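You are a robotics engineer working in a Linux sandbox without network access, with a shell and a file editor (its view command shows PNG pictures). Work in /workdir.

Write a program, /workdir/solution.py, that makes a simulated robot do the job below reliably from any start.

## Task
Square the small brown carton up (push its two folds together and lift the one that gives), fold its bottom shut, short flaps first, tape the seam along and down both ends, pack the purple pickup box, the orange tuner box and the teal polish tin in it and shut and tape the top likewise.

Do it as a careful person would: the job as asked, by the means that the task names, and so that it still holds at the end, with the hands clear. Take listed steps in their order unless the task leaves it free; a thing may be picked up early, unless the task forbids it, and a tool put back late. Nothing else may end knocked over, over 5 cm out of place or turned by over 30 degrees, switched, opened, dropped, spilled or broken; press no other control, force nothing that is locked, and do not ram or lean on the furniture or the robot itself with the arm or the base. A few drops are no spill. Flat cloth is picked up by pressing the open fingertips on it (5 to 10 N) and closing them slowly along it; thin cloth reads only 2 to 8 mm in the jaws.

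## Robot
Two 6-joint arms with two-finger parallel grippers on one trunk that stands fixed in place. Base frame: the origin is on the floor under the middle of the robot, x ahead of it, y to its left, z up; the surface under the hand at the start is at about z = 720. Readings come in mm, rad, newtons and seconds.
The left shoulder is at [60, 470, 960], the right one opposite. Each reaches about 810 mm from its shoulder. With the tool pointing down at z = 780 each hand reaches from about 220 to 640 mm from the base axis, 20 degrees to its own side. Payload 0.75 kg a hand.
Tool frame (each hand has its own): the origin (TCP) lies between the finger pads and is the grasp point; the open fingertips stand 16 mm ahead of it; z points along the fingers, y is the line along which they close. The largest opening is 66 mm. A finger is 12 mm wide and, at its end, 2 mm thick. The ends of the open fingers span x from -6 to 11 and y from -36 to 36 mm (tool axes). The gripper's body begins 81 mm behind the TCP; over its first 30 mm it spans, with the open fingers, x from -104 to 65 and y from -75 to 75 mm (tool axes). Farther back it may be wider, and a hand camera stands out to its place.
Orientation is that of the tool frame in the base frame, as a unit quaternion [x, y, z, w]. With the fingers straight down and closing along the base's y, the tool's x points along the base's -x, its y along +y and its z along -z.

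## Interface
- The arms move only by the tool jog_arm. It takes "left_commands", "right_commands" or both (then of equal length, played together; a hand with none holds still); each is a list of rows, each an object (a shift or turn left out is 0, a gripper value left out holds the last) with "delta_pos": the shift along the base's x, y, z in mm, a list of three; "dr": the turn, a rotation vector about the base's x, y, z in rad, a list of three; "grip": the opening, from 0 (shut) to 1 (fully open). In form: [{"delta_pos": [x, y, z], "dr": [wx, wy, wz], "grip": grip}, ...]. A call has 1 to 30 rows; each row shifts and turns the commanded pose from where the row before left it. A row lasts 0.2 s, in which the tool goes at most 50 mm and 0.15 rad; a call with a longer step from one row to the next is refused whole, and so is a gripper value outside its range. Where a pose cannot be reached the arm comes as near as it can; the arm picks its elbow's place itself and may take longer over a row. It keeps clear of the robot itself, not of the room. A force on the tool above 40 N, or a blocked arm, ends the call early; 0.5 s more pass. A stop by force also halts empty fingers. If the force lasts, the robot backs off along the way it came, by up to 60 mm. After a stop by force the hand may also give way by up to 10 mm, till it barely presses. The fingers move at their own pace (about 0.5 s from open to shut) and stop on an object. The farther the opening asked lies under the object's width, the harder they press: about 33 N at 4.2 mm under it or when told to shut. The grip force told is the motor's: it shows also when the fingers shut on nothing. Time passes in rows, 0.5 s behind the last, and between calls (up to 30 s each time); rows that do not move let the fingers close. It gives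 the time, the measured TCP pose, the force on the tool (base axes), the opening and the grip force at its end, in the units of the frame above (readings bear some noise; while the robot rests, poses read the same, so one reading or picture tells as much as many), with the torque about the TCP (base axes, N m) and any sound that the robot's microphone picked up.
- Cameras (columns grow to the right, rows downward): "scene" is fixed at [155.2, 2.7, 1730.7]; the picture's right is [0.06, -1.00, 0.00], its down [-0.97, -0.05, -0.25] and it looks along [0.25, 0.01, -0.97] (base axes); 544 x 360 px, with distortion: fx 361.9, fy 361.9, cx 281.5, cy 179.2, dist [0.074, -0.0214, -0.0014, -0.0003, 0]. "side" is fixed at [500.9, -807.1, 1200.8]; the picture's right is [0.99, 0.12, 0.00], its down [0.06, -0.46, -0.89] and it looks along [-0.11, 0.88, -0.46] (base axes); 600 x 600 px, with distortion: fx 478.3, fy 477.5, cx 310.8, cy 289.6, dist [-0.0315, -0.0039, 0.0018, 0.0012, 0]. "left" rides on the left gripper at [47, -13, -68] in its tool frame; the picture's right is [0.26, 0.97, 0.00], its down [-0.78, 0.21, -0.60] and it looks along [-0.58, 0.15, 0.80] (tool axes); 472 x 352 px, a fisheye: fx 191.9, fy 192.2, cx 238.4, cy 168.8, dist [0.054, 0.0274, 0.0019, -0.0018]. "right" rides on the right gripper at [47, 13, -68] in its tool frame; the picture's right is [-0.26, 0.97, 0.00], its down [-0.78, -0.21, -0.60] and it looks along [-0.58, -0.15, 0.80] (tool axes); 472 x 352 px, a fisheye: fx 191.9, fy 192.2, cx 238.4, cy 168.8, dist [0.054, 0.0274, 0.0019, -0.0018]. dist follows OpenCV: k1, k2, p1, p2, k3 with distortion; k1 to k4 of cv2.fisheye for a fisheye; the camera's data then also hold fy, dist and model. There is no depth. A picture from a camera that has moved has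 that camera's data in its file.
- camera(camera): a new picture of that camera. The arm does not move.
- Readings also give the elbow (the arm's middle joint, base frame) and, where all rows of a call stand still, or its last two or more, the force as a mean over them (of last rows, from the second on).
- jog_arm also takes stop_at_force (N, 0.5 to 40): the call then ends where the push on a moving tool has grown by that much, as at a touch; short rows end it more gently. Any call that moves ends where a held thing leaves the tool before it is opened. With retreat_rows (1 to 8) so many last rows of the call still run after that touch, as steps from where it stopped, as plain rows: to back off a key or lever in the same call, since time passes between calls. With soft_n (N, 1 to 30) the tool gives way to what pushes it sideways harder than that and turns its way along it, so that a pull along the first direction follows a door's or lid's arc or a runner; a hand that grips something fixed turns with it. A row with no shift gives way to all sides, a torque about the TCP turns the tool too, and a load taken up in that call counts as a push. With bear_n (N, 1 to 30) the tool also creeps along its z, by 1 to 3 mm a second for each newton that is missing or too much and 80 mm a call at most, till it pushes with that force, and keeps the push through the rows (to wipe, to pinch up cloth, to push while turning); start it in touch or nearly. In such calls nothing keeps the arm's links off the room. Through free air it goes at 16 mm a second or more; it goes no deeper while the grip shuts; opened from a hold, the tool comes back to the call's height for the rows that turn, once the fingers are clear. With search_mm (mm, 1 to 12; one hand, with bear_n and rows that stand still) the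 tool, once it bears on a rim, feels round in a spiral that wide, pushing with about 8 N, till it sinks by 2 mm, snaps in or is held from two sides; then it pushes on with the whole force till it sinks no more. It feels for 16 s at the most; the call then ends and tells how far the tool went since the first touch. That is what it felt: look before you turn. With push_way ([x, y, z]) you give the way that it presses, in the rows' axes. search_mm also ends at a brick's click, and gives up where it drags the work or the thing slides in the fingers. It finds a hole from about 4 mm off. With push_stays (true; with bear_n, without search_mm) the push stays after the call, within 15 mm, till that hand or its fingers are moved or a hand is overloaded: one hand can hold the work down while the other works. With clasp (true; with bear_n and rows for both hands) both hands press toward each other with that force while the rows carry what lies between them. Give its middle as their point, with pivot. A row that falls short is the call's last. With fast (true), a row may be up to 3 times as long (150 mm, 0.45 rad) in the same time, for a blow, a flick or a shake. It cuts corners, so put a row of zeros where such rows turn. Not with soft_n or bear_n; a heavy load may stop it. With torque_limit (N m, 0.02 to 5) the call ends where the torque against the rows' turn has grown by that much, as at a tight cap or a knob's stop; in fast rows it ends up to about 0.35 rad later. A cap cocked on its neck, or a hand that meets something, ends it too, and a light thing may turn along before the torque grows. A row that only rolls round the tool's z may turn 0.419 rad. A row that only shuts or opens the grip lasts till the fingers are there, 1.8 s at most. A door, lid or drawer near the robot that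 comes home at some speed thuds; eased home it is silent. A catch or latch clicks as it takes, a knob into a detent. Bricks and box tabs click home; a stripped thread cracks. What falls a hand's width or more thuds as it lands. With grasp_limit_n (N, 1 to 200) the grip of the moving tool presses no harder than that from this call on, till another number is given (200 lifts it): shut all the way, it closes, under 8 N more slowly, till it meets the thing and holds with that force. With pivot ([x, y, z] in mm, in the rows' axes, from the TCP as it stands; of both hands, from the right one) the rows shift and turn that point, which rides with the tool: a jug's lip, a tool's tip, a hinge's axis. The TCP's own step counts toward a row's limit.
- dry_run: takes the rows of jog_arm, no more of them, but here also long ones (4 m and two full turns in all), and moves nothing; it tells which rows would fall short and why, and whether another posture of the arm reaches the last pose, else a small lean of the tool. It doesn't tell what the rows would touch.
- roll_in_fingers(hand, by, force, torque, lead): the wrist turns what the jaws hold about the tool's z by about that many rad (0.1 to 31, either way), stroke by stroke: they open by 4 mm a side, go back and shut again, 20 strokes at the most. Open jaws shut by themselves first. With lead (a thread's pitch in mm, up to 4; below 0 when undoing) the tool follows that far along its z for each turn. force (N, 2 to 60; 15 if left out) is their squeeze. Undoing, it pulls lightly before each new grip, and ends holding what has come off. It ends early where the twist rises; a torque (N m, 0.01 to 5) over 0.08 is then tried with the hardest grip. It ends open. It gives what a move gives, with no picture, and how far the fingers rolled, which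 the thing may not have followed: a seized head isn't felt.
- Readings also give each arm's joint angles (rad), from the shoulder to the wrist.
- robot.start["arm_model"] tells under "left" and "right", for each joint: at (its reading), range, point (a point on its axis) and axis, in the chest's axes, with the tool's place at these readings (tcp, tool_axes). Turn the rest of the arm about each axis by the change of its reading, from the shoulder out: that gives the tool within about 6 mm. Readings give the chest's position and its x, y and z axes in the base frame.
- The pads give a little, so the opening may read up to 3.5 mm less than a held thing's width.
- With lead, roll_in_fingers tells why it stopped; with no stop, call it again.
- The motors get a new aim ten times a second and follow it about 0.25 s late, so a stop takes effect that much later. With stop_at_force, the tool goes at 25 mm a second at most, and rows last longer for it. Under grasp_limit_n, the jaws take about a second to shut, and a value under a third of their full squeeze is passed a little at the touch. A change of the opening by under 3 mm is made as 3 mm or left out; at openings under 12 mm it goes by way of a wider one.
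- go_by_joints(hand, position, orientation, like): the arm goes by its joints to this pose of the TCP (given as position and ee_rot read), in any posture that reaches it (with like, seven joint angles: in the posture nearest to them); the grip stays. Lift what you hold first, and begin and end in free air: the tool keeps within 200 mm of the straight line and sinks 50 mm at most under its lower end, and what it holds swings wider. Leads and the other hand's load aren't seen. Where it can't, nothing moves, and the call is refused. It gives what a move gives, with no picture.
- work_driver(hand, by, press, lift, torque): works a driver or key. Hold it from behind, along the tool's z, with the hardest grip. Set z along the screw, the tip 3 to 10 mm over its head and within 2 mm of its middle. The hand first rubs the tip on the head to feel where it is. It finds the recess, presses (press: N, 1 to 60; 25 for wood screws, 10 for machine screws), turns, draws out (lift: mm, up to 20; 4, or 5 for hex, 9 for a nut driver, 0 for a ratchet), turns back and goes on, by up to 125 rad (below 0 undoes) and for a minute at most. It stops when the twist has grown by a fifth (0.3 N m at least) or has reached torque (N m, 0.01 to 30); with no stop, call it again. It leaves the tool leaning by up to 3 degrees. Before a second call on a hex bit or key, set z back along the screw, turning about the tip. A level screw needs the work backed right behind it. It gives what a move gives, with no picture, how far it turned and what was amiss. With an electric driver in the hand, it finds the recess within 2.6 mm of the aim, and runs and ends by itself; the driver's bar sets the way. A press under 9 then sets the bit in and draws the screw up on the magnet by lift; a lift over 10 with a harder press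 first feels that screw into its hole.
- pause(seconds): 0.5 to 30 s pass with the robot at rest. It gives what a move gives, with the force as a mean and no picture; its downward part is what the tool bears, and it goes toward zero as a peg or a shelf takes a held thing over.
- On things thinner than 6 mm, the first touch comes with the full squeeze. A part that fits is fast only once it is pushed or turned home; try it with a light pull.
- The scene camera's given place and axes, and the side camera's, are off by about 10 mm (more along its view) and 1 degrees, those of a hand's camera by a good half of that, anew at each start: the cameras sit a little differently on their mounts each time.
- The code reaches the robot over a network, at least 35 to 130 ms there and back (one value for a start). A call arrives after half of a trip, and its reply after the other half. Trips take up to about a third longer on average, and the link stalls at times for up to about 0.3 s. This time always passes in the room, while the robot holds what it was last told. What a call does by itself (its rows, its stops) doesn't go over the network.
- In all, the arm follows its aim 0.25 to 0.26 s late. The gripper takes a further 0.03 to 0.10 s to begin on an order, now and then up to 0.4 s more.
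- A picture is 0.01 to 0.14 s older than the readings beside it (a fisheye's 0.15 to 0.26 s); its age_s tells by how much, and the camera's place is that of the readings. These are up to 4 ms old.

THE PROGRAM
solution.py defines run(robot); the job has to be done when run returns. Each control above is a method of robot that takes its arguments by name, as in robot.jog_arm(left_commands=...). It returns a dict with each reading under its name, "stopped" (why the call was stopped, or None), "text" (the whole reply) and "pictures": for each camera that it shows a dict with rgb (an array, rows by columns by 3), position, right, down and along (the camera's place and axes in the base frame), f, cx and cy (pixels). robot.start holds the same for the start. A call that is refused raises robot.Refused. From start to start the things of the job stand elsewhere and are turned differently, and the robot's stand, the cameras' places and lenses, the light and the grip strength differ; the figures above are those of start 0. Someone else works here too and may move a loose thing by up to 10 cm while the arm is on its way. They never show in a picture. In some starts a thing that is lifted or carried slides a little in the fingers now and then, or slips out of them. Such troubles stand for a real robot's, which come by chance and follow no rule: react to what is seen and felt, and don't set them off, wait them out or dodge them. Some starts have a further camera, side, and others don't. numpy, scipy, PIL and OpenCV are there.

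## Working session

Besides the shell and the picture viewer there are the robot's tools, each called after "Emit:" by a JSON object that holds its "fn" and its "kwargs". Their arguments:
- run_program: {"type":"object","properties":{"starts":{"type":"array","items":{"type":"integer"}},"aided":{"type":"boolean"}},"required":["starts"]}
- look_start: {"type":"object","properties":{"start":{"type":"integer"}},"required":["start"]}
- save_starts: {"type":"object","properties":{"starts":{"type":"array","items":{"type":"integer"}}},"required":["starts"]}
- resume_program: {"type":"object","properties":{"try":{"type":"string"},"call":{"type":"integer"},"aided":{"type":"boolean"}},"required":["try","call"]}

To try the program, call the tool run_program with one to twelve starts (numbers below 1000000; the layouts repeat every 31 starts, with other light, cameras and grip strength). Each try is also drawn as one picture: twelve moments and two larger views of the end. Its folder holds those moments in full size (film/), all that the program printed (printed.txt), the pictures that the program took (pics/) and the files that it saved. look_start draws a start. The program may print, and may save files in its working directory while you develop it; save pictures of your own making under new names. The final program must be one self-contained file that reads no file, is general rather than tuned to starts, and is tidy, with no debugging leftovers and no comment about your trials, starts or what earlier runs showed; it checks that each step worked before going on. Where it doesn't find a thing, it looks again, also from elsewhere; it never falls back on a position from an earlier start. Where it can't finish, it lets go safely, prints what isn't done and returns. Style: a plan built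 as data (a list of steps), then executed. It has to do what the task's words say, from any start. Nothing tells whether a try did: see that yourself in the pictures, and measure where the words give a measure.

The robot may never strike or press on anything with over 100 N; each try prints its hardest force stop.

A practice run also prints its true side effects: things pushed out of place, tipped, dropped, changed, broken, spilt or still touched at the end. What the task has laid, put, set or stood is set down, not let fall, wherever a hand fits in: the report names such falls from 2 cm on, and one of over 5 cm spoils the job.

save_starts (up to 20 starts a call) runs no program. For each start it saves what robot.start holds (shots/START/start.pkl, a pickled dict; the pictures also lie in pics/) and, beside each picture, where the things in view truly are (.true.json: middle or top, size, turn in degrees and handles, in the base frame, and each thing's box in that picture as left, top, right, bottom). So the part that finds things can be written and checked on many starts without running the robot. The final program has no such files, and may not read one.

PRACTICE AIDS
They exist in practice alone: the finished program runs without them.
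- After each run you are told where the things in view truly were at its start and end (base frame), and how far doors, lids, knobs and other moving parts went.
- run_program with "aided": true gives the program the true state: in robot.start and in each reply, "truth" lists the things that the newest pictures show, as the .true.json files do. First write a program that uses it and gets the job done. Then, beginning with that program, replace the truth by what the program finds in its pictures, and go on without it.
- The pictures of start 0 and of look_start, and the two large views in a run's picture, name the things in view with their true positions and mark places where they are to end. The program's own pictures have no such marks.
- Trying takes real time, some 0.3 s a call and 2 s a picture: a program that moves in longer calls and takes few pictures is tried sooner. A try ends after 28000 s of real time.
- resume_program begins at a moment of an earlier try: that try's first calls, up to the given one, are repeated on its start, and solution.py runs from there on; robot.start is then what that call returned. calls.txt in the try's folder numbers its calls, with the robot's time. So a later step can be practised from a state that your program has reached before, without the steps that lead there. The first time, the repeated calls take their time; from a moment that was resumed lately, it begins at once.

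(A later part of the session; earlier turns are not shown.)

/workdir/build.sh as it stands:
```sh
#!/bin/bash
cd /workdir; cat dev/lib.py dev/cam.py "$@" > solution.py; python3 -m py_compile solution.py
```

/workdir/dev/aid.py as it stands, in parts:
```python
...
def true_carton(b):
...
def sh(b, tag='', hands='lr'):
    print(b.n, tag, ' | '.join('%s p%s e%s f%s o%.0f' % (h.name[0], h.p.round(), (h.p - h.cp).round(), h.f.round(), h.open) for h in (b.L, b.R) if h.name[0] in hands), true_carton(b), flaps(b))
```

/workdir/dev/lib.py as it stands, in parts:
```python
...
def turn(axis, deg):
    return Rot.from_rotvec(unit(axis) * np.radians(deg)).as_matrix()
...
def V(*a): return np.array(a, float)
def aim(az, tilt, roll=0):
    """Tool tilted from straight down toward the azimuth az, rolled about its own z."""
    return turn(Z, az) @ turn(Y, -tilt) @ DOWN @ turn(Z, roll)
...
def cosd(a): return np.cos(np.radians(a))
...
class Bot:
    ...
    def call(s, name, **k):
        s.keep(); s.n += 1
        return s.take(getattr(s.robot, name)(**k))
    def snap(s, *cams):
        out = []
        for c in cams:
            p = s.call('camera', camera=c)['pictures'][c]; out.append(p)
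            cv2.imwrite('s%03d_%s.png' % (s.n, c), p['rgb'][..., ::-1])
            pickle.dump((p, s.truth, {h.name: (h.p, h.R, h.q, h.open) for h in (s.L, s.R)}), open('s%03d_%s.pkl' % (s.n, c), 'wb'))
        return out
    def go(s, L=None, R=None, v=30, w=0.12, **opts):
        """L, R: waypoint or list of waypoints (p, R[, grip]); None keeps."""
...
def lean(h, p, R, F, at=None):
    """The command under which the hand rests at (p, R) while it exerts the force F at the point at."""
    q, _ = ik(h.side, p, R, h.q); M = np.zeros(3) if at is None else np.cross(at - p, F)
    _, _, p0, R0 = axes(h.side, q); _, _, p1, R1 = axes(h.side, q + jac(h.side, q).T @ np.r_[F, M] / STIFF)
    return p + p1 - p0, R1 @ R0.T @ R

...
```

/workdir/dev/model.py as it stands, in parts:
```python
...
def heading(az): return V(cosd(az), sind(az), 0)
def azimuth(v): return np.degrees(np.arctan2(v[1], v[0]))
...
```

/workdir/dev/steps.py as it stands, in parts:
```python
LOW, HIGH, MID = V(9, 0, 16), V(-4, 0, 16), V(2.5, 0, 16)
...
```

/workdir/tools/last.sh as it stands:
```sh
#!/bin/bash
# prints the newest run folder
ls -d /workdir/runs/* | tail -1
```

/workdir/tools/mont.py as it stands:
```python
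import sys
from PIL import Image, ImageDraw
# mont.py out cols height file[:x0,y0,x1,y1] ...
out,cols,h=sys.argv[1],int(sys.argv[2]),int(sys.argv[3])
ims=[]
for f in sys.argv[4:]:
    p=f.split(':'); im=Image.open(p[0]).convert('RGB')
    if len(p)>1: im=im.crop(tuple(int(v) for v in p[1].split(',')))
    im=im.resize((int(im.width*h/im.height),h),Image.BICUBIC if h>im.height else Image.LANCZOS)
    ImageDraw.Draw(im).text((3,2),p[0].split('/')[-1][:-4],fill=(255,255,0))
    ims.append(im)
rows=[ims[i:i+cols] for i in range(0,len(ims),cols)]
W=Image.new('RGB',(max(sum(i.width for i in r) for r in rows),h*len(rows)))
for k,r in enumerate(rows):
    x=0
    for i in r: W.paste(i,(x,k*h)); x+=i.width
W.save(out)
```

```bash
cd /workdir; cat dev/lib.py dev/cam.py dev/model.py dev/aid.py
```

```text
import numpy as np, cv2, pickle, time, re
from scipy.spatial.transform import Rotation as Rot
np.set_printoptions(precision=1, suppress=True, linewidth=200)
X, Y, Z = np.eye(3)
def print(*a):
    import builtins
    with open('log.txt', 'a') as f: builtins.print(*a, file=f)
def unit(v):
    v = np.asarray(v, float); return v / np.linalg.norm(v)
def turn(axis, deg):
    return Rot.from_rotvec(unit(axis) * np.radians(deg)).as_matrix()
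def rotvec(R):
    return Rot.from_matrix(R).as_rotvec()
def frame(z, y):
    z = unit(z); y = unit(np.asarray(y, float) - z * np.dot(y, z))
    return np.column_stack([np.cross(y, z), y, z])
def frame_x(z, x):
    z = unit(z); x = unit(np.asarray(x, float) - z * np.dot(x, z))
    return np.column_stack([x, np.cross(z, x), z])
DOWN = frame(-Z, Y)
def V(*a): return np.array(a, float)
def aim(az, tilt, roll=0):
    """Tool tilted from straight down toward the azimuth az, rolled about its own z."""
    return turn(Z, az) @ turn(Y, -tilt) @ DOWN @ turn(Z, roll)
def sind(a): return np.sin(np.radians(a))
def cosd(a): return np.cos(np.radians(a))
UP, FORE, WR, OFF = 305.9, 300.0, 199.8, 0.1965
LO = V(-3.0, -1.76, 0.09, -3.0, -1.78, -3.0); HI = V(3.0, 1.168, 3.05, 3.0, 2.145, 3.0)
def wrap(a): return (a + np.pi) % (2 * np.pi) - np.pi
def ik(side, p, R, q0=None):
    """side +1 left, -1 right. Joint angles nearest to q0, and the margin to the limits (rad)."""
    w = p - R[:, 2] * WR - V(60, 470 * side, 960)
    az = np.arctan2(w[1], w[0]); r = np.hypot(w[0], w[1]); d = np.hypot(r, w[2])
    c = (d * d - UP * UP - FORE * FORE) / (2 * UP * FORE); e = np.arccos(np.clip(c, -1, 1))
    q2 = np.arctan2(r, w[2]) - np.arctan2(FORE * np.sin(e), UP + FORE * np.cos(e)) - OFF; q3 = e + OFF
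    n = V(-np.sin(az), np.cos(az), 0); a = q2 + q3; f = V(np.cos(az) * np.sin(a), np.sin(az) * np.sin(a), np.cos(a))
    M = np.column_stack([np.cross(n, f), n, f]).T @ R
    b = np.arccos(np.clip(M[2, 2], -1, 1)); u = np.arctan2(M[1, 2], M[0, 2]); v = np.arctan2(M[2, 1], -M[2, 0])
    s = -side; sols = [V(s * az, q2, q3, s * u, b, s * v), V(s * az, q2, q3, s * wrap(u + np.pi), -b, s * wrap(v + np.pi))]
    if q0 is None: q = sols[0]
    else:
        sols = [q0 + wrap(q - q0) for q in sols]; q = min(sols, key=lambda q: np.abs(q - q0).sum())
    return q, min((q - LO).min(), (HI - q).min(), (600 - d) / 100)

class Hand:
    def __init__(s, name): s.name = name; s.side = 1 if name == 'left' else -1
    def read(s, r):
        n = s.name
        s.p = np.array(r[n + '_position'], float); s.R = Rot.from_quat(r[n + '_ee_rot']).as_matrix()
        s.f = np.array(r[n + '_ft_force'], float); s.m = np.array(r[n + '_moment'], float)
        s.open = r[n + '_opening']; s.q = np.array(r[n + '_joint angles'])[[0, 1, 3, 4, 5, 6]]; s.gf = r[n + '_gripper_force']
    def sync(s): s.cp, s.cR = s.p.copy(), s.R.copy()

class Bot:
    def __init__(s, robot, resume=None):
        s.robot = robot; s.L, s.R = Hand('left'), Hand('right'); s.truth = {}; s.n = 0; s.k = 0
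        s.take(robot.start); s.L.sync(); s.R.sync(); s.hist = {}; s.mem = {}; s.strict = True
        if resume:
            import glob, os
            s.n = resume[1]; f = glob.glob('/workdir/runs/%03d_*/state.pkl' % resume[0])
            if f:
                s.hist = {k: v for k, v in pickle.load(open(f[0], 'rb')).items() if k <= s.n}
                st = pickle.loads(s.hist[s.n])
                for h in (s.L, s.R): h.__dict__.update(st[h.name])
                s.truth = {**st['truth'], **{k: dict(t, n=s.n) for k, t in s.truth.items()}}; s.mem = st['mem']
    def keep(s):
        s.hist[s.n] = pickle.dumps({'left': s.L.__dict__, 'right': s.R.__dict__, 'truth': s.truth, 'mem': s.mem})
    def done(s):
        s.keep(); pickle.dump(s.hist, open('state.pkl', 'wb'))
    def take(s, r):
        s.r = r
        if 'left_position' in r: s.L.read(r); s.R.read(r)
        for t in r.get('truth') or []: s.truth[t['name'].replace('small brown ', '')] = dict(t, n=s.n)
        return r
    def call(s, name, **k):
        s.keep(); s.n += 1
        return s.take(getattr(s.robot, name)(**k))
    def snap(s, *cams):
        out = []
        for c in cams:
            p = s.call('camera', camera=c)['pictures'][c]; out.append(p)
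            cv2.imwrite('s%03d_%s.png' % (s.n, c), p['rgb'][..., ::-1])
            pickle.dump((p, s.truth, {h.name: (h.p, h.R, h.q, h.open) for h in (s.L, s.R)}), open('s%03d_%s.pkl' % (s.n, c), 'wb'))
        return out
    def go(s, L=None, R=None, v=30, w=0.12, **opts):
        """L, R: waypoint or list of waypoints (p, R[, grip]); None keeps."""
        paths = {h: (p if isinstance(p, list) else [p]) for h, p in ((s.L, L), (s.R, R)) if p is not None}
        rows = {h: [] for h in paths}; poses = {h: [] for h in paths}
        at = {h: (h.cp, h.cR) for h in paths}
        for i in range(max(map(len, paths.values()))):
            seg = {}
            for h, path in paths.items():
                wp = path[min(i, len(path) - 1)]
                p = at[h][0] if wp[0] is None else np.array(wp[0], float); Rm = at[h][1] if wp[1] is None else wp[1]
                seg[h] = (p - at[h][0], rotvec(Rm @ at[h][1].T), wp[2] if len(wp) > 2 else None)
            n = max(1, *[int(np.ceil(max(np.linalg.norm(d) / v, np.linalg.norm(a) / w) - 1e-6)) for d, a, _ in seg.values()])
            for h, (d, a, g) in seg.items():
                for k in range(n):
                    row = {'delta_pos': (d / n).tolist(), 'dr': (a / n).tolist()}
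                    if g is not None: row['grip'] = float(g)
                    rows[h].append(row)
                    at[h] = (at[h][0] + d / n, Rot.from_rotvec(a / n).as_matrix() @ at[h][1]); poses[h].append(at[h])
        for h in rows:
            q = h.q; worst = (9, None); jump = 0
            for p, Rm in poses[h]:
                q1, m = ik(h.side, p, Rm, q); jump = max(jump, np.abs(q1 - q).max()); q = q1
                if m < worst[0]: worst = (m, q, p)
            if worst[0] < 0 or jump > 0.6: print('   ? ik', h.name, 'margin %.2f jump %.2f' % (worst[0], jump), np.degrees(worst[1]), worst[2])
        N = len(next(iter(rows.values())))
        for i in range(0, N, 30):
            r = s.call('jog_arm', **{h.name + '_commands': rows[h][i:i + 30] for h in rows}, **opts)
            short = re.search(r'out of reach[^\n]*?row (\d+)', r['text']); cut = re.search(r'row (\d+)', r['stopped'] or '') or short
            for h in rows: h.cp, h.cR = poses[h][i + int(cut[1]) - 1 if cut else min(i + 30, N) - 1]
            extra = [l for l in r['text'].split('\n') if l and not l.startswith(('clock', 'left_', 'right_', 'chest', 'left joints', 'right joints', 'stops so far', 'stopped in'))]
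            if extra or r['stopped'] and 'as was asked' not in r['stopped']: print('   !', s.n, r['stopped'], extra)
            for h in rows:
                if r['stopped'] or h.name + ' hand out of reach' in r['text']: h.sync()
                elif 'bear_n' in opts:
                    way = unit(opts['push_way']) if 'push_way' in opts else h.R[:, 2]
                    h.cp = h.cp + way * ((lean(h, h.p, h.R, -h.f)[0] - h.cp) @ way)
            if cut: r['stopped'] = r['stopped'] or 'out of reach'
            if r['stopped'] and 'as was asked' not in r['stopped'] and s.strict: raise RuntimeError(r['stopped'])
            if cut: break
        return r
    def reach(s, h, path, grip=None):
        """Through free air to the first pose of the path, in a posture from which the wrist can follow the rest."""
        here = ease(h.side, [(h.cp, h.cR)] + path, h.q); score, q = posture(h.side, path)
        if here < min(0.15, score - 0.03):
            p, R = path[0][:2]; print('   by joints', np.degrees(q).round(), round(here, 2), round(score, 2))
            s.call('go_by_joints', hand=h.name, position=p.tolist(), orientation=Rot.from_matrix(R).as_quat().tolist(), like=np.insert(q, 2, 0).tolist()); h.cp, h.cR = p.copy(), R
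        return s.go(**{h.name[0].upper(): (path[0][0], path[0][1], grip)})
    def swing(s, h, path, **k):
        score, q = posture(h.side, path); q0, _ = ik(h.side, h.cp, h.cR, h.q); n = int(np.abs(q - q0).max() / 0.1) + 2
        way = [axes(h.side, q0 + (q - q0) * f)[2:] for f in np.linspace(0, 1, n)[1:]]; print('   swing', np.degrees(q0).round(), np.degrees(q).round(), round(score, 2))
        return s.go(**{h.name[0].upper(): way + [path[0][:2]]}, v=25, w=0.12, **k)
    def to(s, L=None, R=None, tol=1.5, tries=4, **k):
        """Go, carrying the present command offset, then correct by the readings."""
        goals = {h: g for h, g in ((s.L, L), (s.R, R)) if g is not None}
        for i in range(tries):
            cmd = {}
            for h, g in goals.items():
                off = h.cp - h.p if i else np.zeros(3)
                if i == 0 or np.linalg.norm(g[0] - h.p) > tol: cmd[h.name[0].upper()] = (g[0] + np.clip(off, -15, 15),) + tuple(g[1:])
            if not cmd: break
            r = s.go(**cmd, **k)
            if r['stopped']: break
    def show(s, tag='', hands='lr'):
        print(s.n, tag, ' | '.join('%s p%s e%s a%s f%s o%.1f' % (h.name[0], h.p.round(), h.p - h.cp, np.degrees(rotvec(h.R @ h.cR.T)).round(), h.f, h.open) for h in (s.L, s.R) if h.name[0] in hands))
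    def carton(s):
        out = []
        for k, t in sorted(s.truth.items()):
            if k == 'carton': out.append('C%s y%s t%s' % (V(*t['centre']).astype(int), t['yaw'], t['tilt']))
            elif k.startswith('carton') and 'now' in t: out.append(''.join(w[0] if w != 'back' else 'k' for w in k.split()[1:]) + '=%g' % t['now'])
        return ' '.join(out)

def run(robot):
    b = Bot(robot, globals().get('RESUME'))
    try: main(b)
    except Exception:
        import traceback; print(traceback.format_exc()[-250:]); b.snap('side', 'scene')
    finally: b.done()
def axes(side, q):
    """Joint axes and points on them, and the TCP pose, at the joint angles q."""
    s = -side; az = s * q[0]; n = V(-np.sin(az), np.cos(az), 0); sh = V(60, 470 * side, 960)
    def along(a): return V(np.cos(az) * np.sin(a), np.sin(az) * np.sin(a), np.cos(a))
    el = sh + UP * along(q[1] + OFF); f = along(q[1] + q[2]); w = el + FORE * f
    A = np.column_stack([np.cross(n, f), n, f]) @ turn(Z, np.degrees(s * q[3])); B = A @ turn(Y, np.degrees(q[4])); R = B @ turn(Z, np.degrees(s * q[5]))
    return [s * Z, n, n, s * f, A[:, 1], s * B[:, 2]], [sh, sh, el, w, w, w], w + WR * R[:, 2], R
def jac(side, q):
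    ax, pt, p, R = axes(side, q)
    return np.array([np.r_[np.cross(a, p - o), a] for a, o in zip(ax, pt)]).T
STIFF = V(75, 265, 227, 40, 120, 11) * 1000
def lean(h, p, R, F, at=None):
    """The command under which the hand rests at (p, R) while it exerts the force F at the point at."""
    q, _ = ik(h.side, p, R, h.q); M = np.zeros(3) if at is None else np.cross(at - p, F)
    _, _, p0, R0 = axes(h.side, q); _, _, p1, R1 = axes(h.side, q + jac(h.side, q).T @ np.r_[F, M] / STIFF)
    return p + p1 - p0, R1 @ R0.T @ R

def between(path, v=25, w=0.1):
    yield path[0][:2]
    for (p0, R0, *_), (p1, R1, *_) in zip(path, path[1:]):
        a = rotvec(R1 @ R0.T); n = int(max(np.linalg.norm(p1 - p0) / v, np.linalg.norm(a) / w)) + 1
        for f in np.arange(1, n + 1) / n: yield p0 + (p1 - p0) * f, Rot.from_rotvec(a * f).as_matrix() @ R0
def ease(side, path, q):
    """How well the arm follows the path from the posture q: the least room to a joint's end, or to a wild swing of the wrist."""
    worst = 9
    for p, R in between(path):
        q1, room = ik(side, p, R, q); worst = min(worst, room, 0.7 - np.abs(q1 - q).max()); q = q1
    return worst
def posture(side, path):
    q, _ = ik(side, *path[0][:2]); flipped = V(*q[:3], wrap(q[3] + np.pi), -q[4], wrap(q[5] + np.pi))
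    return max(((ease(side, path, k), k) for k in (q, flipped)), key=lambda e: e[0])
class Cam:
    def __init__(s, pic):
        s.rgb = pic['rgb']; s.p = np.array(pic['position'], float)
        u, _, vt = np.linalg.svd(np.column_stack([pic['right'], pic['down'], pic['along']])); s.R = u @ vt
        s.f = np.array([pic['f'], pic.get('fy', pic['f'])]); s.c = np.array([pic['cx'], pic['cy']])
        s.k = np.array(pic.get('dist', np.zeros(5)), float); s.fish = pic.get('model') == 'fisheye'
    def px(s, P):
        q = (np.asarray(P, float) - s.p) @ s.R; k = s.k
        if s.fish:
            r = np.hypot(q[..., 0], q[..., 1]) + 1e-9; t = np.arctan2(r, q[..., 2]); t2 = np.minimum(t * t, 3.0)
            d = q[..., :2] * (t * (1 + t2 * (k[0] + t2 * (k[1] + t2 * (k[2] + t2 * k[3])))) / r)[..., None]
        else:
            z = np.maximum(q[..., 2], 1e-3); x, y = q[..., 0] / z, q[..., 1] / z; r2 = np.minimum(x * x + y * y, 2.0)
            g = 1 + r2 * (k[0] + r2 * (k[1] + r2 * k[4]))
            d = np.stack([x * g + 2 * k[2] * x * y + k[3] * (r2 + 2 * x * x), y * g + k[2] * (r2 + 2 * y * y) + 2 * k[3] * x * y], -1)
        return d * s.f + s.c
    def ray(s, uv):
        d = (np.asarray(uv, float) - s.c) / s.f; k = s.k
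        if s.fish:
            td = np.linalg.norm(d, axis=-1) + 1e-9; t = td.copy()
            for _ in range(20): t2 = t * t; t = t + 0.6 * (td - t * (1 + t2 * (k[0] + t2 * (k[1] + t2 * (k[2] + t2 * k[3])))))
            q = np.concatenate([d * (np.sin(t) / td)[..., None], np.cos(t)[..., None]], -1)
        else:
            x, y = d[..., 0], d[..., 1]
            for _ in range(10):
                r2 = x * x + y * y; g = 1 + r2 * (k[0] + r2 * (k[1] + r2 * k[4]))
                x, y = (d[..., 0] - 2 * k[2] * x * y - k[3] * (r2 + 2 * x * x)) / g, (d[..., 1] - k[2] * (r2 + 2 * y * y) - 2 * k[3] * x * y) / g
            q = np.stack([x, y, np.ones_like(x)], -1); q /= np.linalg.norm(q, axis=-1, keepdims=True)
        return q @ s.R.T
    def on_plane(s, uv, z):
        d = s.ray(uv); return s.p + d * ((z - s.p[2]) / d[..., 2])[..., None]
    def sample(s, P, img=None):
        uv = s.px(P).astype(np.float32)
        return cv2.remap(s.rgb if img is None else img, uv[..., 0], uv[..., 1], cv2.INTER_LINEAR)
LONG, SHORT, DEEP, FLAP, CARD = 210.0, 140.0, 101.0, 70.0, 3.5
TABLE = 720.0
def heading(az): return V(cosd(az), sind(az), 0)
def azimuth(v): return np.degrees(np.arctan2(v[1], v[0]))
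class Carton:
    """Middle c; axes R (along the front wall, front to back, to the bottom end); th, the angle at its folds."""
    def __init__(s, c, R, th): s.c, s.R, s.th = np.array(c, float), R, th
    @property
    def g(s): return s.R @ V(cosd(s.th), sind(s.th), 0)
    def at(s, i, j, k=0): return s.c + s.R[:, 0] * i * LONG / 2 + s.g * j * SHORT / 2 + s.R[:, 2] * k
    def __repr__(s): return 'Carton(%s d%.0f e3%s th%.1f)' % (s.c.round(), azimuth(s.R[:, 0]), (s.R[:, 2] * 100).round(), s.th)
from scipy.optimize import least_squares
ROLLER = V(142.5, -51.5, 0)
def gun_true(b, guess=None):
    t = b.truth['red tape gun']; c = V(*t['centre']); hv = V(*t['handles'][0]) - c
    def res(r):
        R = Rot.from_rotvec(r).as_matrix(); u = R[:, 0]
        ext = np.abs(R[2]) @ V(307, 125, 58)
        return np.r_[R @ V(-93.8, -18.2, 0) - hv, np.degrees(np.arccos(np.clip(R[2, 2], -1, 1))) - t['tilt'],
                     2 * np.hypot(u[0], u[1]) * np.degrees(wrap(np.arctan2(u[1], u[0]) - np.radians(t['yaw']))), (ext - np.diff(t['foot_top_z'])) / 2]
    gs = [rotvec(guess)] if guess is not None else Rot.random(20, random_state=1).as_rotvec()
    r = min((least_squares(res, g) for g in gs), key=lambda r: r.cost)
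    return c, Rot.from_rotvec(r.x).as_matrix()
def gun_in_hand(b):
    c, R = gun_true(b); h = b.R
    return h.R.T @ (c + R @ ROLLER - h.p), h.R.T @ R
def gun_R(travel, lean):
    u = -(Z * cosd(lean) + travel * sind(lean)); w = -(travel * cosd(lean) - Z * sind(lean))
    return np.column_stack([u, w, np.cross(u, w)])
def gun_report(b, tag, travel):
    c, R = gun_true(b); o, G = gun_in_hand(b)
    print('   gun', tag, 'roller', c + R @ ROLLER, 'lean %.0f' % np.degrees(np.arctan2(-R[:, 0] @ travel, -R[2, 0])), 'n', (R[:, 2] * 100).round(), 'in hand', o.round(), 'u', (G[:, 0] * 100).round(), 'M', np.round(b.R.m * 100))
def true_carton(b):
    T = {k[7:]: t for k, t in b.truth.items() if k.startswith('carton ') and 'pivot' in t}
    n = max(t.get('n', 0) for t in T.values()); T = {k: t for k, t in T.items() if t.get('n', 0) == n}
    th = [180 - t['now'] if k == 'back wall' else t['now'] for k, t in T.items() if k.endswith('wall')]
    m = Carton(V(0, 0, 0), np.eye(3), th[0] if th else b.mem.get('th', 90)); b.mem['th'] = m.th; A, B = [], []; g = m.g; o = np.cross(g, Z)
    for k, t in T.items():
        w = k.split()
        if w[1] == 'wall': p, ax = m.at(*{'right': (1, -1), 'back': (1, 1), 'left': (-1, 1)}[w[0]]), Z
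        else:
            e = 1 if w[1] == 'bottom' else -1
            p, ax = {'front': (m.at(0, -1, e * 50.5) - Y * 1.7, -X), 'back': (m.at(0, 1, e * 50.5) + Y * 1.7, X), 'right': (m.at(1, 0, e * 47) + o * 1.7, -g), 'left': (m.at(-1, 0, e * 47) - o * 1.7, g)}[w[0]]; ax = ax * e
        A += [p - ax * 30, p + ax * 30]; B += [V(*t['pivot']) - V(*t['axis']) * 30, V(*t['pivot']) + V(*t['axis']) * 30]
    A, B = np.array(A), np.array(B); R = Rot.align_vectors(B - B.mean(0), A - A.mean(0))[0].as_matrix()
    return Carton(B.mean(0) - R @ A.mean(0), R, m.th)
def flaps(b): return ' '.join(''.join(w[0] if w != 'back' else 'k' for w in k.split()[1:3]) + '=%.0f' % t['now'] for k, t in sorted(b.truth.items()) if k.endswith('flap') and abs(t['now']) > 1)
def sh(b, tag='', hands='lr'):
    print(b.n, tag, ' | '.join('%s p%s e%s f%s o%.0f' % (h.name[0], h.p.round(), (h.p - h.cp).round(), h.f.round(), h.open) for h in (b.L, b.R) if h.name[0] in hands), true_carton(b), flaps(b))
```

```bash
cd /workdir; cat dev/steps.py; cat dev/e.py; cat b.sh tools/log.sh tools/v.sh tools/env.py
```

```text
LOW, HIGH, MID = V(9, 0, 16), V(-4, 0, 16), V(2.5, 0, 16)
def tip(p, R, at=LOW, grip=None): return (p - R @ at, R, grip)
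def touch_down(b, h, way=-Z, far=25, force=4):
    return b.go(**{h.name[0].upper(): (h.cp + way * far, None)}, v=2, stop_at_force=force)['stopped']

def slide_flat(b, m, fold, yaw):
    L, R = b.L, b.R; a0 = m.at(-1, -1); a0[2] = TABLE; y0 = azimuth(m.R[:, 0])
    def poses(f, z):
        az = y0 + f * (yaw - y0); a = a0 + (fold - a0) * f + Z * z
        return dict(L=tip(a + heading(az) * 45, aim(az, 30), grip=1), R=tip(a + heading(az) * 270, aim(az + 180, 15), grip=1))
    b.go(**poses(0, 120)); b.go(**poses(0, 28), v=20); b.to(**poses(0, 24), v=5, tol=2.5, tries=2)
    touch_down(b, R); touch_down(b, L); sh(b, 'on flat')
    p0 = poses(0, 0); off = {k: h.p - p0[k][0] for k, h in (('L', L), ('R', R))}
    path = [poses(f, 0) for f in np.linspace(0, 1, 5)]
    b.go(**{k: [lean(h, p[k][0] + off[k], p[k][1], -Z * 7) for p in path] for k, h in (('L', L), ('R', R))}, v=8, w=0.04); sh(b, 'slid')
    b.go(L=(L.p + Z * 50, None), R=(R.p + Z * 50, None)); sh(b, 'up')

def open_tube(b, m, tilts=(23, 24), push=21):
    L, R = b.L, b.R; d = m.R[:, 0] * V(1, 1, 0); az = azimuth(d); a = m.at(-1, -1); a[2] = TABLE
    RL, RR = aim(az, tilts[0]), aim(az + 180, tilts[1])
    def both(z): return dict(L=tip(a - d * 15 + Z * z, RL, grip=0.6), R=tip(a + d * 365 + Z * z, RR, grip=0.6))
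    b.go(**both(50)); b.go(**both(18), v=15); b.to(**both(10), v=5, tol=1.5, tries=2)
    touch_down(b, R); touch_down(b, L); l0, r0 = L.p + RL @ LOW, R.p + Z
    b.go(R=(R.cp + Z * 2, None), L=lean(L, L.p, RL, -Z * 6), v=2); lift = 0
    for k in range(14):
        F = max(R.f @ d, 0)
        if F > push - 2.5: break
        r0 = r0 + d * ((R.p - r0) @ d); lift = np.clip(lift + 0.5 * (r0[2] - R.p[2]), -4, 4)
        b.go(R=lean(R, r0 + Z * lift, RR, -d * min(push, F + 6)), L=lean(L, l0 - RL @ LOW, RL, d * 0.8 * max(F - 2, 0) - Z * 6), v=4); sh(b, 'ramp')
    r0 = r0 + d * ((R.p - r0) @ d); hinge = r0 + RR @ HIGH - SHORT * (d * cosd(2) + Z * sind(2))
    def span(): return np.linalg.norm(R.p + R.R @ HIGH - L.p - L.R @ HIGH)
    def hands(th, F, top):
        f = np.interp(top, (40, 100), (0, 1)); shift = d * 45 * f; up = max(0, th - 90) * 0.75
        Rl = aim(az, np.interp(top, (40, 75, 125), (tilts[0], 40, 44))); Rr = aim(az + 180, np.interp(th, (45, 90, 125), (tilts[1], 52, 62)))
        left = LONG * (d * (1 - cosd(up)) + Z * sind(up)); p = hinge + SHORT * (d * cosd(th - up) + Z * sind(th - up)); way = unit(p - (hinge - d * LONG + left))
        return (lean(L, l0 + shift + left + Z * min(4, 20 * f) - Rl @ LOW, Rl, way * F * 0.8 - Z * 6 * (top <= 40)), lean(R, p + shift - Rr @ HIGH, Rr, -way * F))
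    def sweep(angles, forces, top=0):
        l, r = zip(*[hands(t, F, max(t, top)) for t, F in zip(angles, forces)]); b.go(L=list(l), R=list(r), v=8); sh(b, 'th%d span %.1f' % (angles[-1], span()))
    flat = span(); sweep([8, 14], [push] * 2); sweep([20, 30, 38], [15, 10, 7])
    if span() > flat - 9:
        sweep([30, 20, 10, 2], [5, 7, 7, 5]); b.go(R=(R.p + d * 15 + Z * 4, None), L=(L.p + Z * 4, None), v=8); b.go(R=(R.p + Z * 50, None), L=(L.p + Z * 50, None))
        return False
    sweep(range(45, 101, 5), [5] * 12)
    sweep(range(105, 121, 5), [5] * 4); sweep([125, 130], [6, 7]); b.snap('side')
    for k in range(3):
        b.call('pause', seconds=15); sweep(range(125, 99, -5), [3] * 6, 130); sweep(range(105, 131, 5), [5] * 6, 130)
    sweep(range(125, 59, -5), np.linspace(3, 0, 14), 130)
    b.go(R=(R.cp + d * 50, None), L=(L.cp + Z * 6 - d * 8, None)); b.go(L=(L.cp + Z * 150 - d * 40, None)); sh(b, 'open')
    return True

def held_by(h, m0, p0, R0):
    """The hand's pose that brings the carton, taken at m0 from (p0, R0), to the middle c and the axes R."""
    return lambda c, R: (c + R @ m0.R.T @ (p0 - m0.c), R @ m0.R.T @ R0)

def stand_up(b, m, spot, yaw):
    h = b.R; e3 = m.R[:, 2]; g = m.g; z = -unit(e3 + g * 0.9); Rg = frame_x(z, unit(e3 - g / 0.9))
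    p = m.at(1, -0.1, 47 + FLAP - 25); up = np.column_stack([heading(yaw), heading(yaw + 90), Z]); rv = rotvec(up @ m.R.T); end = V(*spot, TABLE + 121)
    def carry(pose):
        return [pose(m.c + Z * 50, m.R)] + [pose((m.c + (end - m.c) * f) * V(1, 1, 0) + Z * (TABLE + 170), Rot.from_rotvec(rv * f).as_matrix() @ m.R) for f in np.linspace(0, 1, 7)[1:]]
    b.go(R=(h.cp + Z * 70, None)); b.reach(h, [(p - z * 60 + Z * 70, Rg), (p - z * 60, Rg), (p, Rg)] + carry(held_by(h, m, p, Rg)), 0.6)
    b.go(R=(p - z * 60, Rg)); b.to(R=(p, Rg), v=10, tol=2, tries=2); sh(b, 'at flap', 'r'); print(np.degrees(h.q))
    b.go(R=(None, None, 0)); sh(b, 'pinched', 'r'); b.snap('side')
    pose = held_by(h, m, h.p, h.R); way = carry(pose)
    b.go(R=way[:1], v=15); sh(b, 'lifted', 'r')
    b.go(R=way[1:], v=25, w=0.1); sh(b, 'turned', 'r'); print(np.degrees(h.q))
    b.to(R=pose(end + Z * 15, up), v=8, tol=2, tries=2); sh(b, 'low', 'r')
    b.to(R=pose(end, up), v=4, tol=2, tries=2); sh(b, 'down', 'r')
    b.go(R=(None, None, 0.5)); b.go(R=(h.cp - h.R[:, 2] * 80, None), v=15); sh(b, 'free', 'r')

def swivel(b, m, spot, yaw):
    """Pinch the right short flap from above and bring the standing carton to the spot and heading."""
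    h = b.R; up = np.sign(m.R[2, 2]); p = m.at(1, 0, up * (47 + FLAP - 25)); o = np.cross(m.g, Z); Rg = frame(-Z, o * np.sign(o[1]))
    to = turn(Z, yaw - azimuth(m.R[:, 0])) @ m.R; end = V(*spot, m.c[2])
    b.reach(h, [(p + Z * 70, Rg), (p, Rg), held_by(h, m, p, Rg)(end, to)], 0.6); b.to(R=(p, Rg), v=12, tol=2, tries=2)
    b.go(R=(None, None, 0)); pose = held_by(h, m, h.p, h.R); sh(b, 'pinched', 'r')
    b.go(R=[pose(m.c + Z * 14, m.R), pose(end + Z * 14, to)], v=12, w=0.08); b.to(R=pose(end, to), v=4, tol=2, tries=3)
    b.go(R=(None, None, 0.5)); b.go(R=(h.cp + Z * 80, None), v=15); sh(b, 'swivelled', 'r')

def flap_frames(m, short):
    """Hinge middle and outward way of the two upper flaps of a pair, the left hand's first."""
    up = np.sign(m.R[2, 2])
    if short: out = [(m.at(i, 0, up * 47), unit(np.cross(m.g, m.R[:, 2])) * i) for i in (-1, 1)]
    else: out = [(m.at(0, j, up * 50.5), m.R[:, 1] * j) for j in (-1, 1)]
    return sorted([(H, unit(o * V(1, 1, 0))) for H, o in out], key=lambda f: -f[1][1])
def on_flap(f, phi, rho, tilt, roll=0, grip=0, along=0):
    H, o = f
    return tip(H + rho * (Z * cosd(phi) - o * sind(phi)) + 6 * (o * cosd(phi) + Z * sind(phi)) + np.cross(Z, o) * along, aim(azimuth(-o), tilt, roll), MID, grip)
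def best_roll(h, make, rolls=(0, 180)):
    sc = [(min(0.3, posture(h.side, make(r))[0]) + 0.1 * (ease(h.side, [(h.cp, h.cR)] + make(r), h.q) > 0.1), r) for r in rolls]; print('   rolls', h.name, sc)
    return max(sc)[1]
def park(b, h):
    k = h.name[0].upper(); b.go(**{k: (h.cp * V(1, 1, 0) + Z * max(h.cp[2], 1030), None)})
    b.reach(h, [(V(330, 260 * h.side, 1040), aim(-45 * h.side, 15))])
def start_flap(b, h, m, f, to=42):
    H, o = f; Rg = frame(-Z, o * np.sign(o @ h.R[:, 1])); p = H + Z * 52; k = h.name[0].upper()
    b.go(**{k: (p + Z * 40, Rg, 0.5)}); b.to(**{k: (p, Rg)}, v=12, tol=2, tries=2); b.go(**{k: (None, None, 0)}); sh(b, 'pinched', 'r')
    p0, R0 = h.p, h.R; H = p0 * V(1, 1, 0) + Z * H[2]; ax = np.cross(o, Z)
    def at(phi, F): T = turn(ax, phi); return lean(h, H + T @ (p0 - H), T @ R0, -Z * F, H)
    b.go(**{k: [at(phi, 3) for phi in np.linspace(0, to + 6, 6)]}, w=0.06); sh(b, 'bent', 'r'); b.call('pause', seconds=2)
    b.go(**{k: [at(to - 10, 1), at(to - 20, 0)]}, w=0.06); b.go(**{k: (None, None, 0.6)}); sh(b, 'open', 'r'); b.go(**{k: (h.p - h.R[:, 2] * 80, None)}, v=15); sh(b, 'free', 'r')
def take_gun(b, u=-46, tilt=0):
    h = b.R; c, G = gun_true(b); az = azimuth(G[:, 0]); p = c + G @ V(u, -18, 0); p[2] = 741; b.mem['gun'] = (c, G)
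    for d in (0, 3, -3, 6, -6, 9, -9, 12, -12, 15, -15):
        Rg = aim(az + d, tilt, 180); path = [(p + Z * 130, Rg), (p, Rg)]
        if ease(-1, path, ik(-1, *path[0])[0]) > 0.06: break
    print('gun az', az, d, np.degrees(ik(-1, p, Rg)[0]))
    b.reach(h, path, 0.75); b.to(R=(p + Z * 70, Rg), tries=2); b.snap('right', 'side'); b.go(R=(h.cp - Z * 60, None), v=5); b.to(R=(p, Rg), v=10, tol=2, tries=3); b.go(R=(None, None, 0)); b.show('gun', 'r')
    b.go(R=(h.cp + Z * 50, None), v=10); b.go(R=(h.cp + Z * 150, None)); gun_report(b, 'lifted', X)
def finger(p, R, side, gap, F=None, h=None):
    """The pose that puts the tip of the finger on that side (along the tool's y) at p."""
    at = MID + Y * side * gap / 2
    q = lean(h, p - R @ at, R, F, p) if F is not None else (p - R @ at, R)
    return (*q, gap / 66)
def fork(b, h, corner, along, inward, tag=''):
    """corner: where the hinges of the short and the long flap meet; along, inward: the ways into the carton from there."""
    k = h.name[0].upper(); R0 = aim(azimuth(along), 62); side = np.sign(R0[:, 1] @ inward); ax = np.cross(Z, inward); I = corner + along * 38 + inward * 36
    b.reach(h, [finger(I + Z * 110 - along * 25, R0, side, 66), finger(I, R0, side, 66), finger(I, turn(ax, 80) @ R0, side, 0)], 1)
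    b.to(**{k: finger(I + Z * 55 - along * 10, R0, side, 66)}, tries=3); off = h.cp - h.p; sh(b, 'over')
    def at(a, gap, dz, F, ds=0): p = finger(I + Z * dz + inward * ds, turn(ax, a) @ R0, side, gap, -Z * F, h); return (p[0] + off * V(1, 1, 0), p[1], p[2])
    b.go(**{k: at(0, 66, -4, 9)}, v=10); sh(b, 'down'); b.snap('side')
    for a, gap, dz, F, ds in ((20, 62, -2, 9, 0), (35, 52, 0, 9, 4), (50, 40, 3, 8, 8), (65, 24, 6, 6, 10), (78, 8, 9, 4, 12)):
        b.go(**{k: at(a, gap, dz, F, ds)}, w=0.07); sh(b, 'a%d' % a)
    b.snap('side', 'scene'); b.call('pause', seconds=4)
    b.go(**{k: (h.cp + Z * 6, None, 0.3)}); b.go(**{k: (h.cp - along * 70 + Z * 8, None)}, v=12); sh(b, 'out'); b.go(**{k: (h.cp + Z * 100, None)})
class Taper:
    def __init__(s, b):
        s.b = b; m = true_carton(b); s.T = -m.R[:, 0] * np.sign(-m.R[1, 0]); s.top = m.c + Z * 52.3; s.o, s.G = gun_in_hand(b); s.off = (b.R.cp - b.R.p)
    def pose(s, a, z, lam, F=None):
        Rg = gun_R(s.T, lam) @ s.G.T; p = s.top + s.T * a + Z * z
        return (p - Rg @ s.o, Rg) if F is None else lean(s.b.R, p - Rg @ s.o, Rg, F, p)
    def rep(s, tag=''):
        b = s.b; T = s.T; c, Gw = gun_true(b); r = c + Gw @ ROLLER - true_carton(b).c - Z * 52.3; o1, G1 = gun_in_hand(b)
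        print(b.n, tag, 'roller', V(r @ T, r @ np.cross(Z, T), r[2]).round(), 'lean %.0f tilt %.0f yaw %.0f' % (np.degrees(np.arctan2(-Gw[:, 0] @ T, -Gw[2, 0])), np.degrees(Gw[2, 2]), np.degrees(Gw[:, 2] @ T)), 'hand', o1.round(), 'fR', V(b.R.f @ T, b.R.f[2]).round(), 'fL', V(b.L.f @ T, b.L.f[2]).round(), true_carton(b).c.round(), flaps(b))
    def step(s, a, z, lam, F=None, v=5):
        q = s.pose(a, z, lam, F); r = s.b.go(R=(q[0] + s.off, q[1]), v=v, w=0.08); s.rep(); return r
    def settle(s, a, z, lam):
        s.step(a, z, lam, v=15)
        for k in range(2): s.o, s.G = gun_in_hand(s.b); s.off = s.b.R.cp - s.b.R.p; s.step(a, z, lam)
class Servo(Taper):
    def __init__(s, b):
        Taper.__init__(s, b); s.off = np.zeros(3); s.rot = np.eye(3)
    def step(s, a, z, lam, F=None, v=4, tries=1, gain=0.7, w=0.06):
        b = s.b
        for k in range(tries):
            m = true_carton(b); s.top = m.c + Z * 52.3; s.T = -m.R[:, 0] * np.sign(-m.R[1, 0]) * V(1, 1, 0)
            f = None if F is None else s.T * F[0] + Z * F[1]
            Rg = s.rot @ gun_R(s.T, lam) @ s.G.T; want = s.top + s.T * a + Z * z; p = want + s.off
            q = (p - Rg @ s.o, Rg) if F is None else lean(b.R, p - Rg @ s.o, Rg, f, p)
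            r = b.go(R=q, v=v, w=w); c, Gw = gun_true(b); e = want - (c + Gw @ ROLLER)
            if F is not None: e = e - unit(f) * (e @ unit(f))
            s.off = s.off + gain * e; s.rot = Rot.from_rotvec(gain * rotvec(gun_R(s.T, lam) @ Gw.T)).as_matrix() @ s.rot
        s.rep('(%d %d %d %s) off%s' % (a, z, lam, F, V(s.off @ s.T, s.off @ np.cross(Z, s.T), s.off[2]).round())); return r
def turn_over(b, m, spot, az1, azt=-75, F=13):
    L, R = b.L, b.R; az0 = azimuth(m.R[:, 0] * np.sign(-m.R[1, 0])); c0 = m.c[:2]; spot = V(*spot)
    def poses(c, az, z, ph, half, f, roll, sg):
        d = heading(az); Rl = b.mem.get('tail', DOWN); Rr = turn(d, sg * ph) @ aim(az + 180, 90 - np.interp(az, (-70, -35), (35, 52)) * cosd(ph), roll); o = V(*c, z)
        pr, pl = o + d * half, o - d * half; corner = MID + X * 6.5 * np.tanh(3 * -Rr[:, 0] @ d)
        return (*lean(L, pl - Rl @ HIGH, Rl, d * f, pl), 0), (*lean(R, pr - Rr @ corner, Rr, -d * f, pr), 1)
    way = [(c0, az0, 816, 0), (c0, az0, 850, 0), ((c0 + spot) / 2, (az0 + azt) / 2, 860, 0)] + [(spot, azt, 862, ph) for ph in range(0, 181, 10)] + [(spot, (az1 + azt) / 2, 845, 180), (spot, az1, 825, 180)]
    sc = {(r, s): posture(-1, [poses(*w, 108, 0, r, s)[1] for w in way])[0] for r in (0, 180) for s in (1, -1)}; print(sc); rs = max(sc, key=sc.get)
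    def room(Rl): b.mem['tail'] = Rl; return posture(1, [poses(*w, 108, 0, *rs)[0] for w in way])[0]
    sc = {(a, t): round(room(aim(a, t)), 2) for a in (-85,) for t in (42, 50)}; print(sc); room(aim(*max(sc, key=sc.get)))
    l, r = poses(*way[0], 135, 0, *rs); b.reach(L, [(l[0] + Z * 120, l[1]), l], 0)
    b.go(R=(R.cp + Z * 100, None)); b.swing(R, [(r[0] + Z * 100, r[1]), r] + [poses(*w, 108, 0, *rs)[1] for w in way]); b.go(L=l, R=r); b.to(L=l, R=r, tries=3); sh(b, 'beside')
    offs = [(h.cp - h.p) for h in (L, R)]
    def run(ws, f, half=108, **k):
        l, r = zip(*[poses(*w, half, f, *rs) for w in ws]); b.go(L=[(p + offs[0], Rm, g) for p, Rm, g in l], R=[(p + offs[1], Rm, g) for p, Rm, g in r], **k); sh(b, 'ph%d' % ws[-1][3])
    run(way[:1], 0, 112, v=5); run(way[:1], F, v=3); b.snap('side'); run(way[1:4], F, v=10)
    for i in range(4, 22, 6): run(way[i:i + 6], F, w=0.09); b.snap('side')
    run(way[22:], F, v=10); run([(spot, az1, 805, 180)], F, v=4); run([(spot, az1, 796, 180)], F, v=3); run([(spot, az1, 796, 180)], 0, 135, v=6); b.snap('side')
    b.go(L=(L.cp + Z * 180, None), R=(R.cp + Z * 180, None)); sh(b, 'clear')
RESUME=(45,256)
def main(b):
    L, R = b.L, b.R; d = heading(-76); b.go(L=(L.p - d * 20, None), R=(R.p + d * 20, None), v=5); sh(b, 'off'); m = true_carton(b); az = azimuth(m.R[:, 0]); d = heading(az)
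    def poses(z, ph, half, f):
        Rl = aim(-85, 48); Rr = turn(d, -ph) @ aim(az + 180, 90 - 35 * cosd(ph), 0); o = V(*m.c[:2], z)
        pr, pl = o + d * half, o - d * half; corner = MID + X * 6.5 * np.tanh(3 * -Rr[:, 0] @ d)
        return (*lean(L, pl - Rl @ HIGH, Rl, d * f, pl), 0), (*lean(R, pr - Rr @ corner, Rr, -d * f, pr), 1)
    l, r = poses(816, 0, 130, 0); b.to(L=l, R=r, tries=3); sh(b, 'beside'); offs = [(h.cp - h.p) for h in (L, R)]
    def run(ws, f, half=108, **k):
        l, r = zip(*[poses(*w, half, f) for w in ws]); b.go(L=[(p + offs[0], Rm, g) for p, Rm, g in l], R=[(p + offs[1], Rm, g) for p, Rm, g in r], **k); sh(b, 'z%d ph%d' % ws[-1])
    run([(816, 0)], 0, 112, v=5); run([(816, 0)], 7, v=3); run([(816, 0)], 14, v=3); b.snap('side', 'right', 'left')
    for z in (826, 836, 850, 868): run([(z, 0)], 14, v=3)
    b.snap('side')
    if true_carton(b).c[2] > 860:
        for i in range(0, 180, 45): run([(868, p) for p in range(i, i + 46, 9)], 14, w=0.09); b.snap('side')
        run([(810, 180)], 14, v=6); run([(798, 180)], 14, v=3); run([(798, 180)], 0, 135, v=6); b.snap('side')
        b.go(L=(L.cp + Z * 180, None), R=(R.cp + Z * 180, None)); sh(b, 'clear')
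#!/bin/bash
/workdir/build.sh dev/model.py dev/aid.py dev/steps.py dev/e.py
#!/bin/bash
R=$(/workdir/tools/last.sh); echo $R
cat $R/log.txt | sed 's/ a\[[^]]*\]//g; s/ o66.0//g; s/ o0.0//g; s/ (the readings are from after the stop); the commanded pose is now the measured one//; s/\.\([] ]\)/\1/g; s/  */ /g; s/\[ /[/g; s/ \]/]/g; s/ [a-z][bt]f=-\?0\(\.[0-4]\)\?\b//g; s/ kw=[0-9.]*//; s/ rw=[0-9.]*//' | awk '/^C\[/{printf " %s",$0; next}{printf "\n%s",$0}END{print ""}'
#!/bin/bash
# montage of the newest run's snaps of one camera: v.sh side [cols] [height] [crop]
cd /workdir; R=$(tools/last.sh); rm -f view/m.png
python3 tools/mont.py view/m.png ${2:-3} ${3:-380} $(for f in $R/s*$1.png; do echo $f${4:+:$4}; done)
import builtins
_src = ''.join(open('/workdir/dev/%s.py' % f).read() + '\n' for f in ('lib', 'cam', 'model', 'aid', 'steps'))
exec(_src, globals()); print = builtins.print
```

```bash
cd /workdir
tools/log.sh; tools/v.sh side 2 560; ls runs | tail -5; ls runs/047*/ 
```

```text
/workdir/runs/047_start8

257 off l p[354 1 856] e[-4 1 -20] f[3 -3 -2] o0 | r p[423 -271 867] e[-1 2 8] f[-2 -0 1] o66 Carton([392 -135 841] d-76 e3[0 -0 100] th89.6) kb=90 fb=90 ft=1 lb=90 rb=90
260 beside l p[360 7 820] e[-5 5 -10] f[-2 2 0] o0 | r p[427 -277 822] e[2 2 9] f[1 0 1] o66 Carton([392 -135 841] d-76 e3[0 -0 100] th89.6) kb=90 fb=90 ft=1 lb=90 rb=90
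261 z816 ph0 l p[365 -12 826] e[-4 5 -8] f[-2 3 2] o0 | r p[422 -261 819] e[1 0 6] f[2 1 -1] o66 Carton([392 -135 841] d-76 e3[0 -0 100] th89.6) kb=90 fb=90 ft=1 lb=90 rb=90
262 z816 ph0 l p[366 -19 827] e[2 10 -13] f[-4 9 3] o0 | r p[417 -253 819] e[6 -11 4] f[1 -6 -0] o66 Carton([394 -139 841] d-80 e3[0 -0 100] th89.6) kb=90 fb=90 ft=1 lb=90 rb=90
263 z816 ph0 l p[368 -19 828] e[10 18 -18] f[-4 15 2] o0 | r p[418 -254 818] e[15 -26 2] f[2 -13 -1] o66 Carton([394 -139 841] d-80 e3[0 -0 100] th89.6) kb=90 fb=90 ft=1 lb=90 rb=90
267 z826 ph0 l p[368 -18 826] e[9 20 -30] f[-2 11 -1] o0 | r p[417 -253 824] e[14 -25 -2] f[4 -10 -3] o66 Carton([394 -137 841] d-80 e3[0 -0 100] th89.6) kb=90 fb=90 ft=1 lb=90 rb=90
268 z836 ph0 l p[367 -17 830] e[8 20 -35] f[-0 10 -2] o0 | r p[417 -251 833] e[14 -24 -3] f[4 -11 -3] o66 Carton([394 -136 842] d-80 e3[-0 1 100] th89.6) kb=90 fb=90 ft=1 lb=90 rb=90
269 z850 ph0 l p[366 -17 842] e[8 20 -38] f[-1 12 -2] o0 | r p[416 -251 847] e[13 -23 -3] f[3 -10 -2] o66 Carton([394 -135 843] d-79 e3[-0 1 100] th89.6) kb=90 fb=90 ft=1 lb=90 rb=90
270 z868 ph0 l p[366 -17 859] e[8 20 -38] f[-2 11 -3] o0 | r p[415 -251 864] e[12 -24 -5] f[3 -12 -2] o66 Carton([394 -135 843] d-79 e3[-0 1 100] th89.6) kb=90 fb=90 ft=1 lb=90 rb=90
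043_start8
044_start8
045_start8
046_start8
047_start8
calls.txt
film
film.png
log.txt
pics
printed.txt
s264_side.pkl
s264_side.png
s265_right.pkl
s265_right.png
s266_left.pkl
s266_left.png
s271_side.pkl
s271_side.png
solution.py
state.pkl
```

View /workdir/view/m.png

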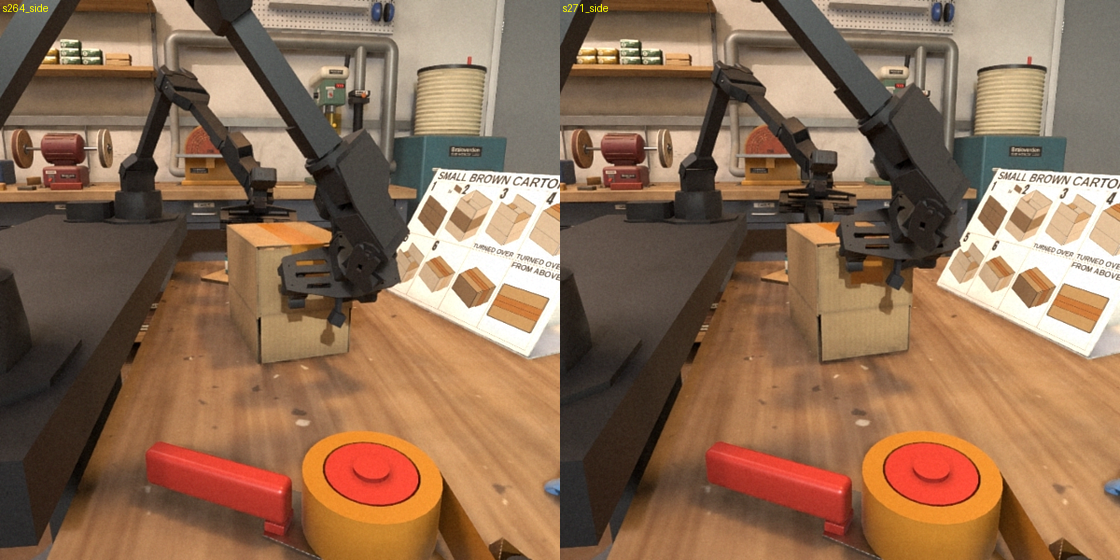

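```bash
cd /workdir; cat > dev/e.py <<'E'
RESUME=(47,261)
def main(b):
    L, R = b.L, b.R; m = true_carton(b); az = azimuth(m.R[:, 0]); d = heading(az)
    def poses(z, ph, half, f):
        Rl = aim(-85, 48); Rr = turn(d, -ph) @ aim(az + 180, 90 - 35 * cosd(ph), 0); o = V(*m.c[:2], z)
        pr, pl = o + d * half, o - d * half; corner = MID + X * 6.5 * np.tanh(3 * -Rr[:, 0] @ d)
        return (*lean(L, pl - Rl @ HIGH, Rl, d * f, pl), 0), (*lean(R, pr - Rr @ corner, Rr, -d * f, pr), 1)
    l, r = poses(816, 0, 112, 0); offs = [h.cp - p[0] for h, p in ((L, l), (R, r))]
    def run(ws, f, half=108, **k):
        l, r = zip(*[poses(*w, half, f) for w in ws]); b.go(L=[(p + offs[0], Rm, g) for p, Rm, g in l], R=[(p + offs[1], Rm, g) for p, Rm, g in r], **k); sh(b, 'z%d ph%d' % ws[-1])
    run([(816, 0)], 12, v=4); run([(816, 0)], 24, v=4)
    run([(866, 0)], 24, v=20); b.snap('side', 'right', 'left')
    b.call('pause', seconds=5); sh(b, 'wait')
    for f in (18, 14, 10, 6): run([(866, 0)], f, v=4); b.call('pause', seconds=2); sh(b, 'f%d' % f)
E
./b.sh
```

```text
(no output)
```

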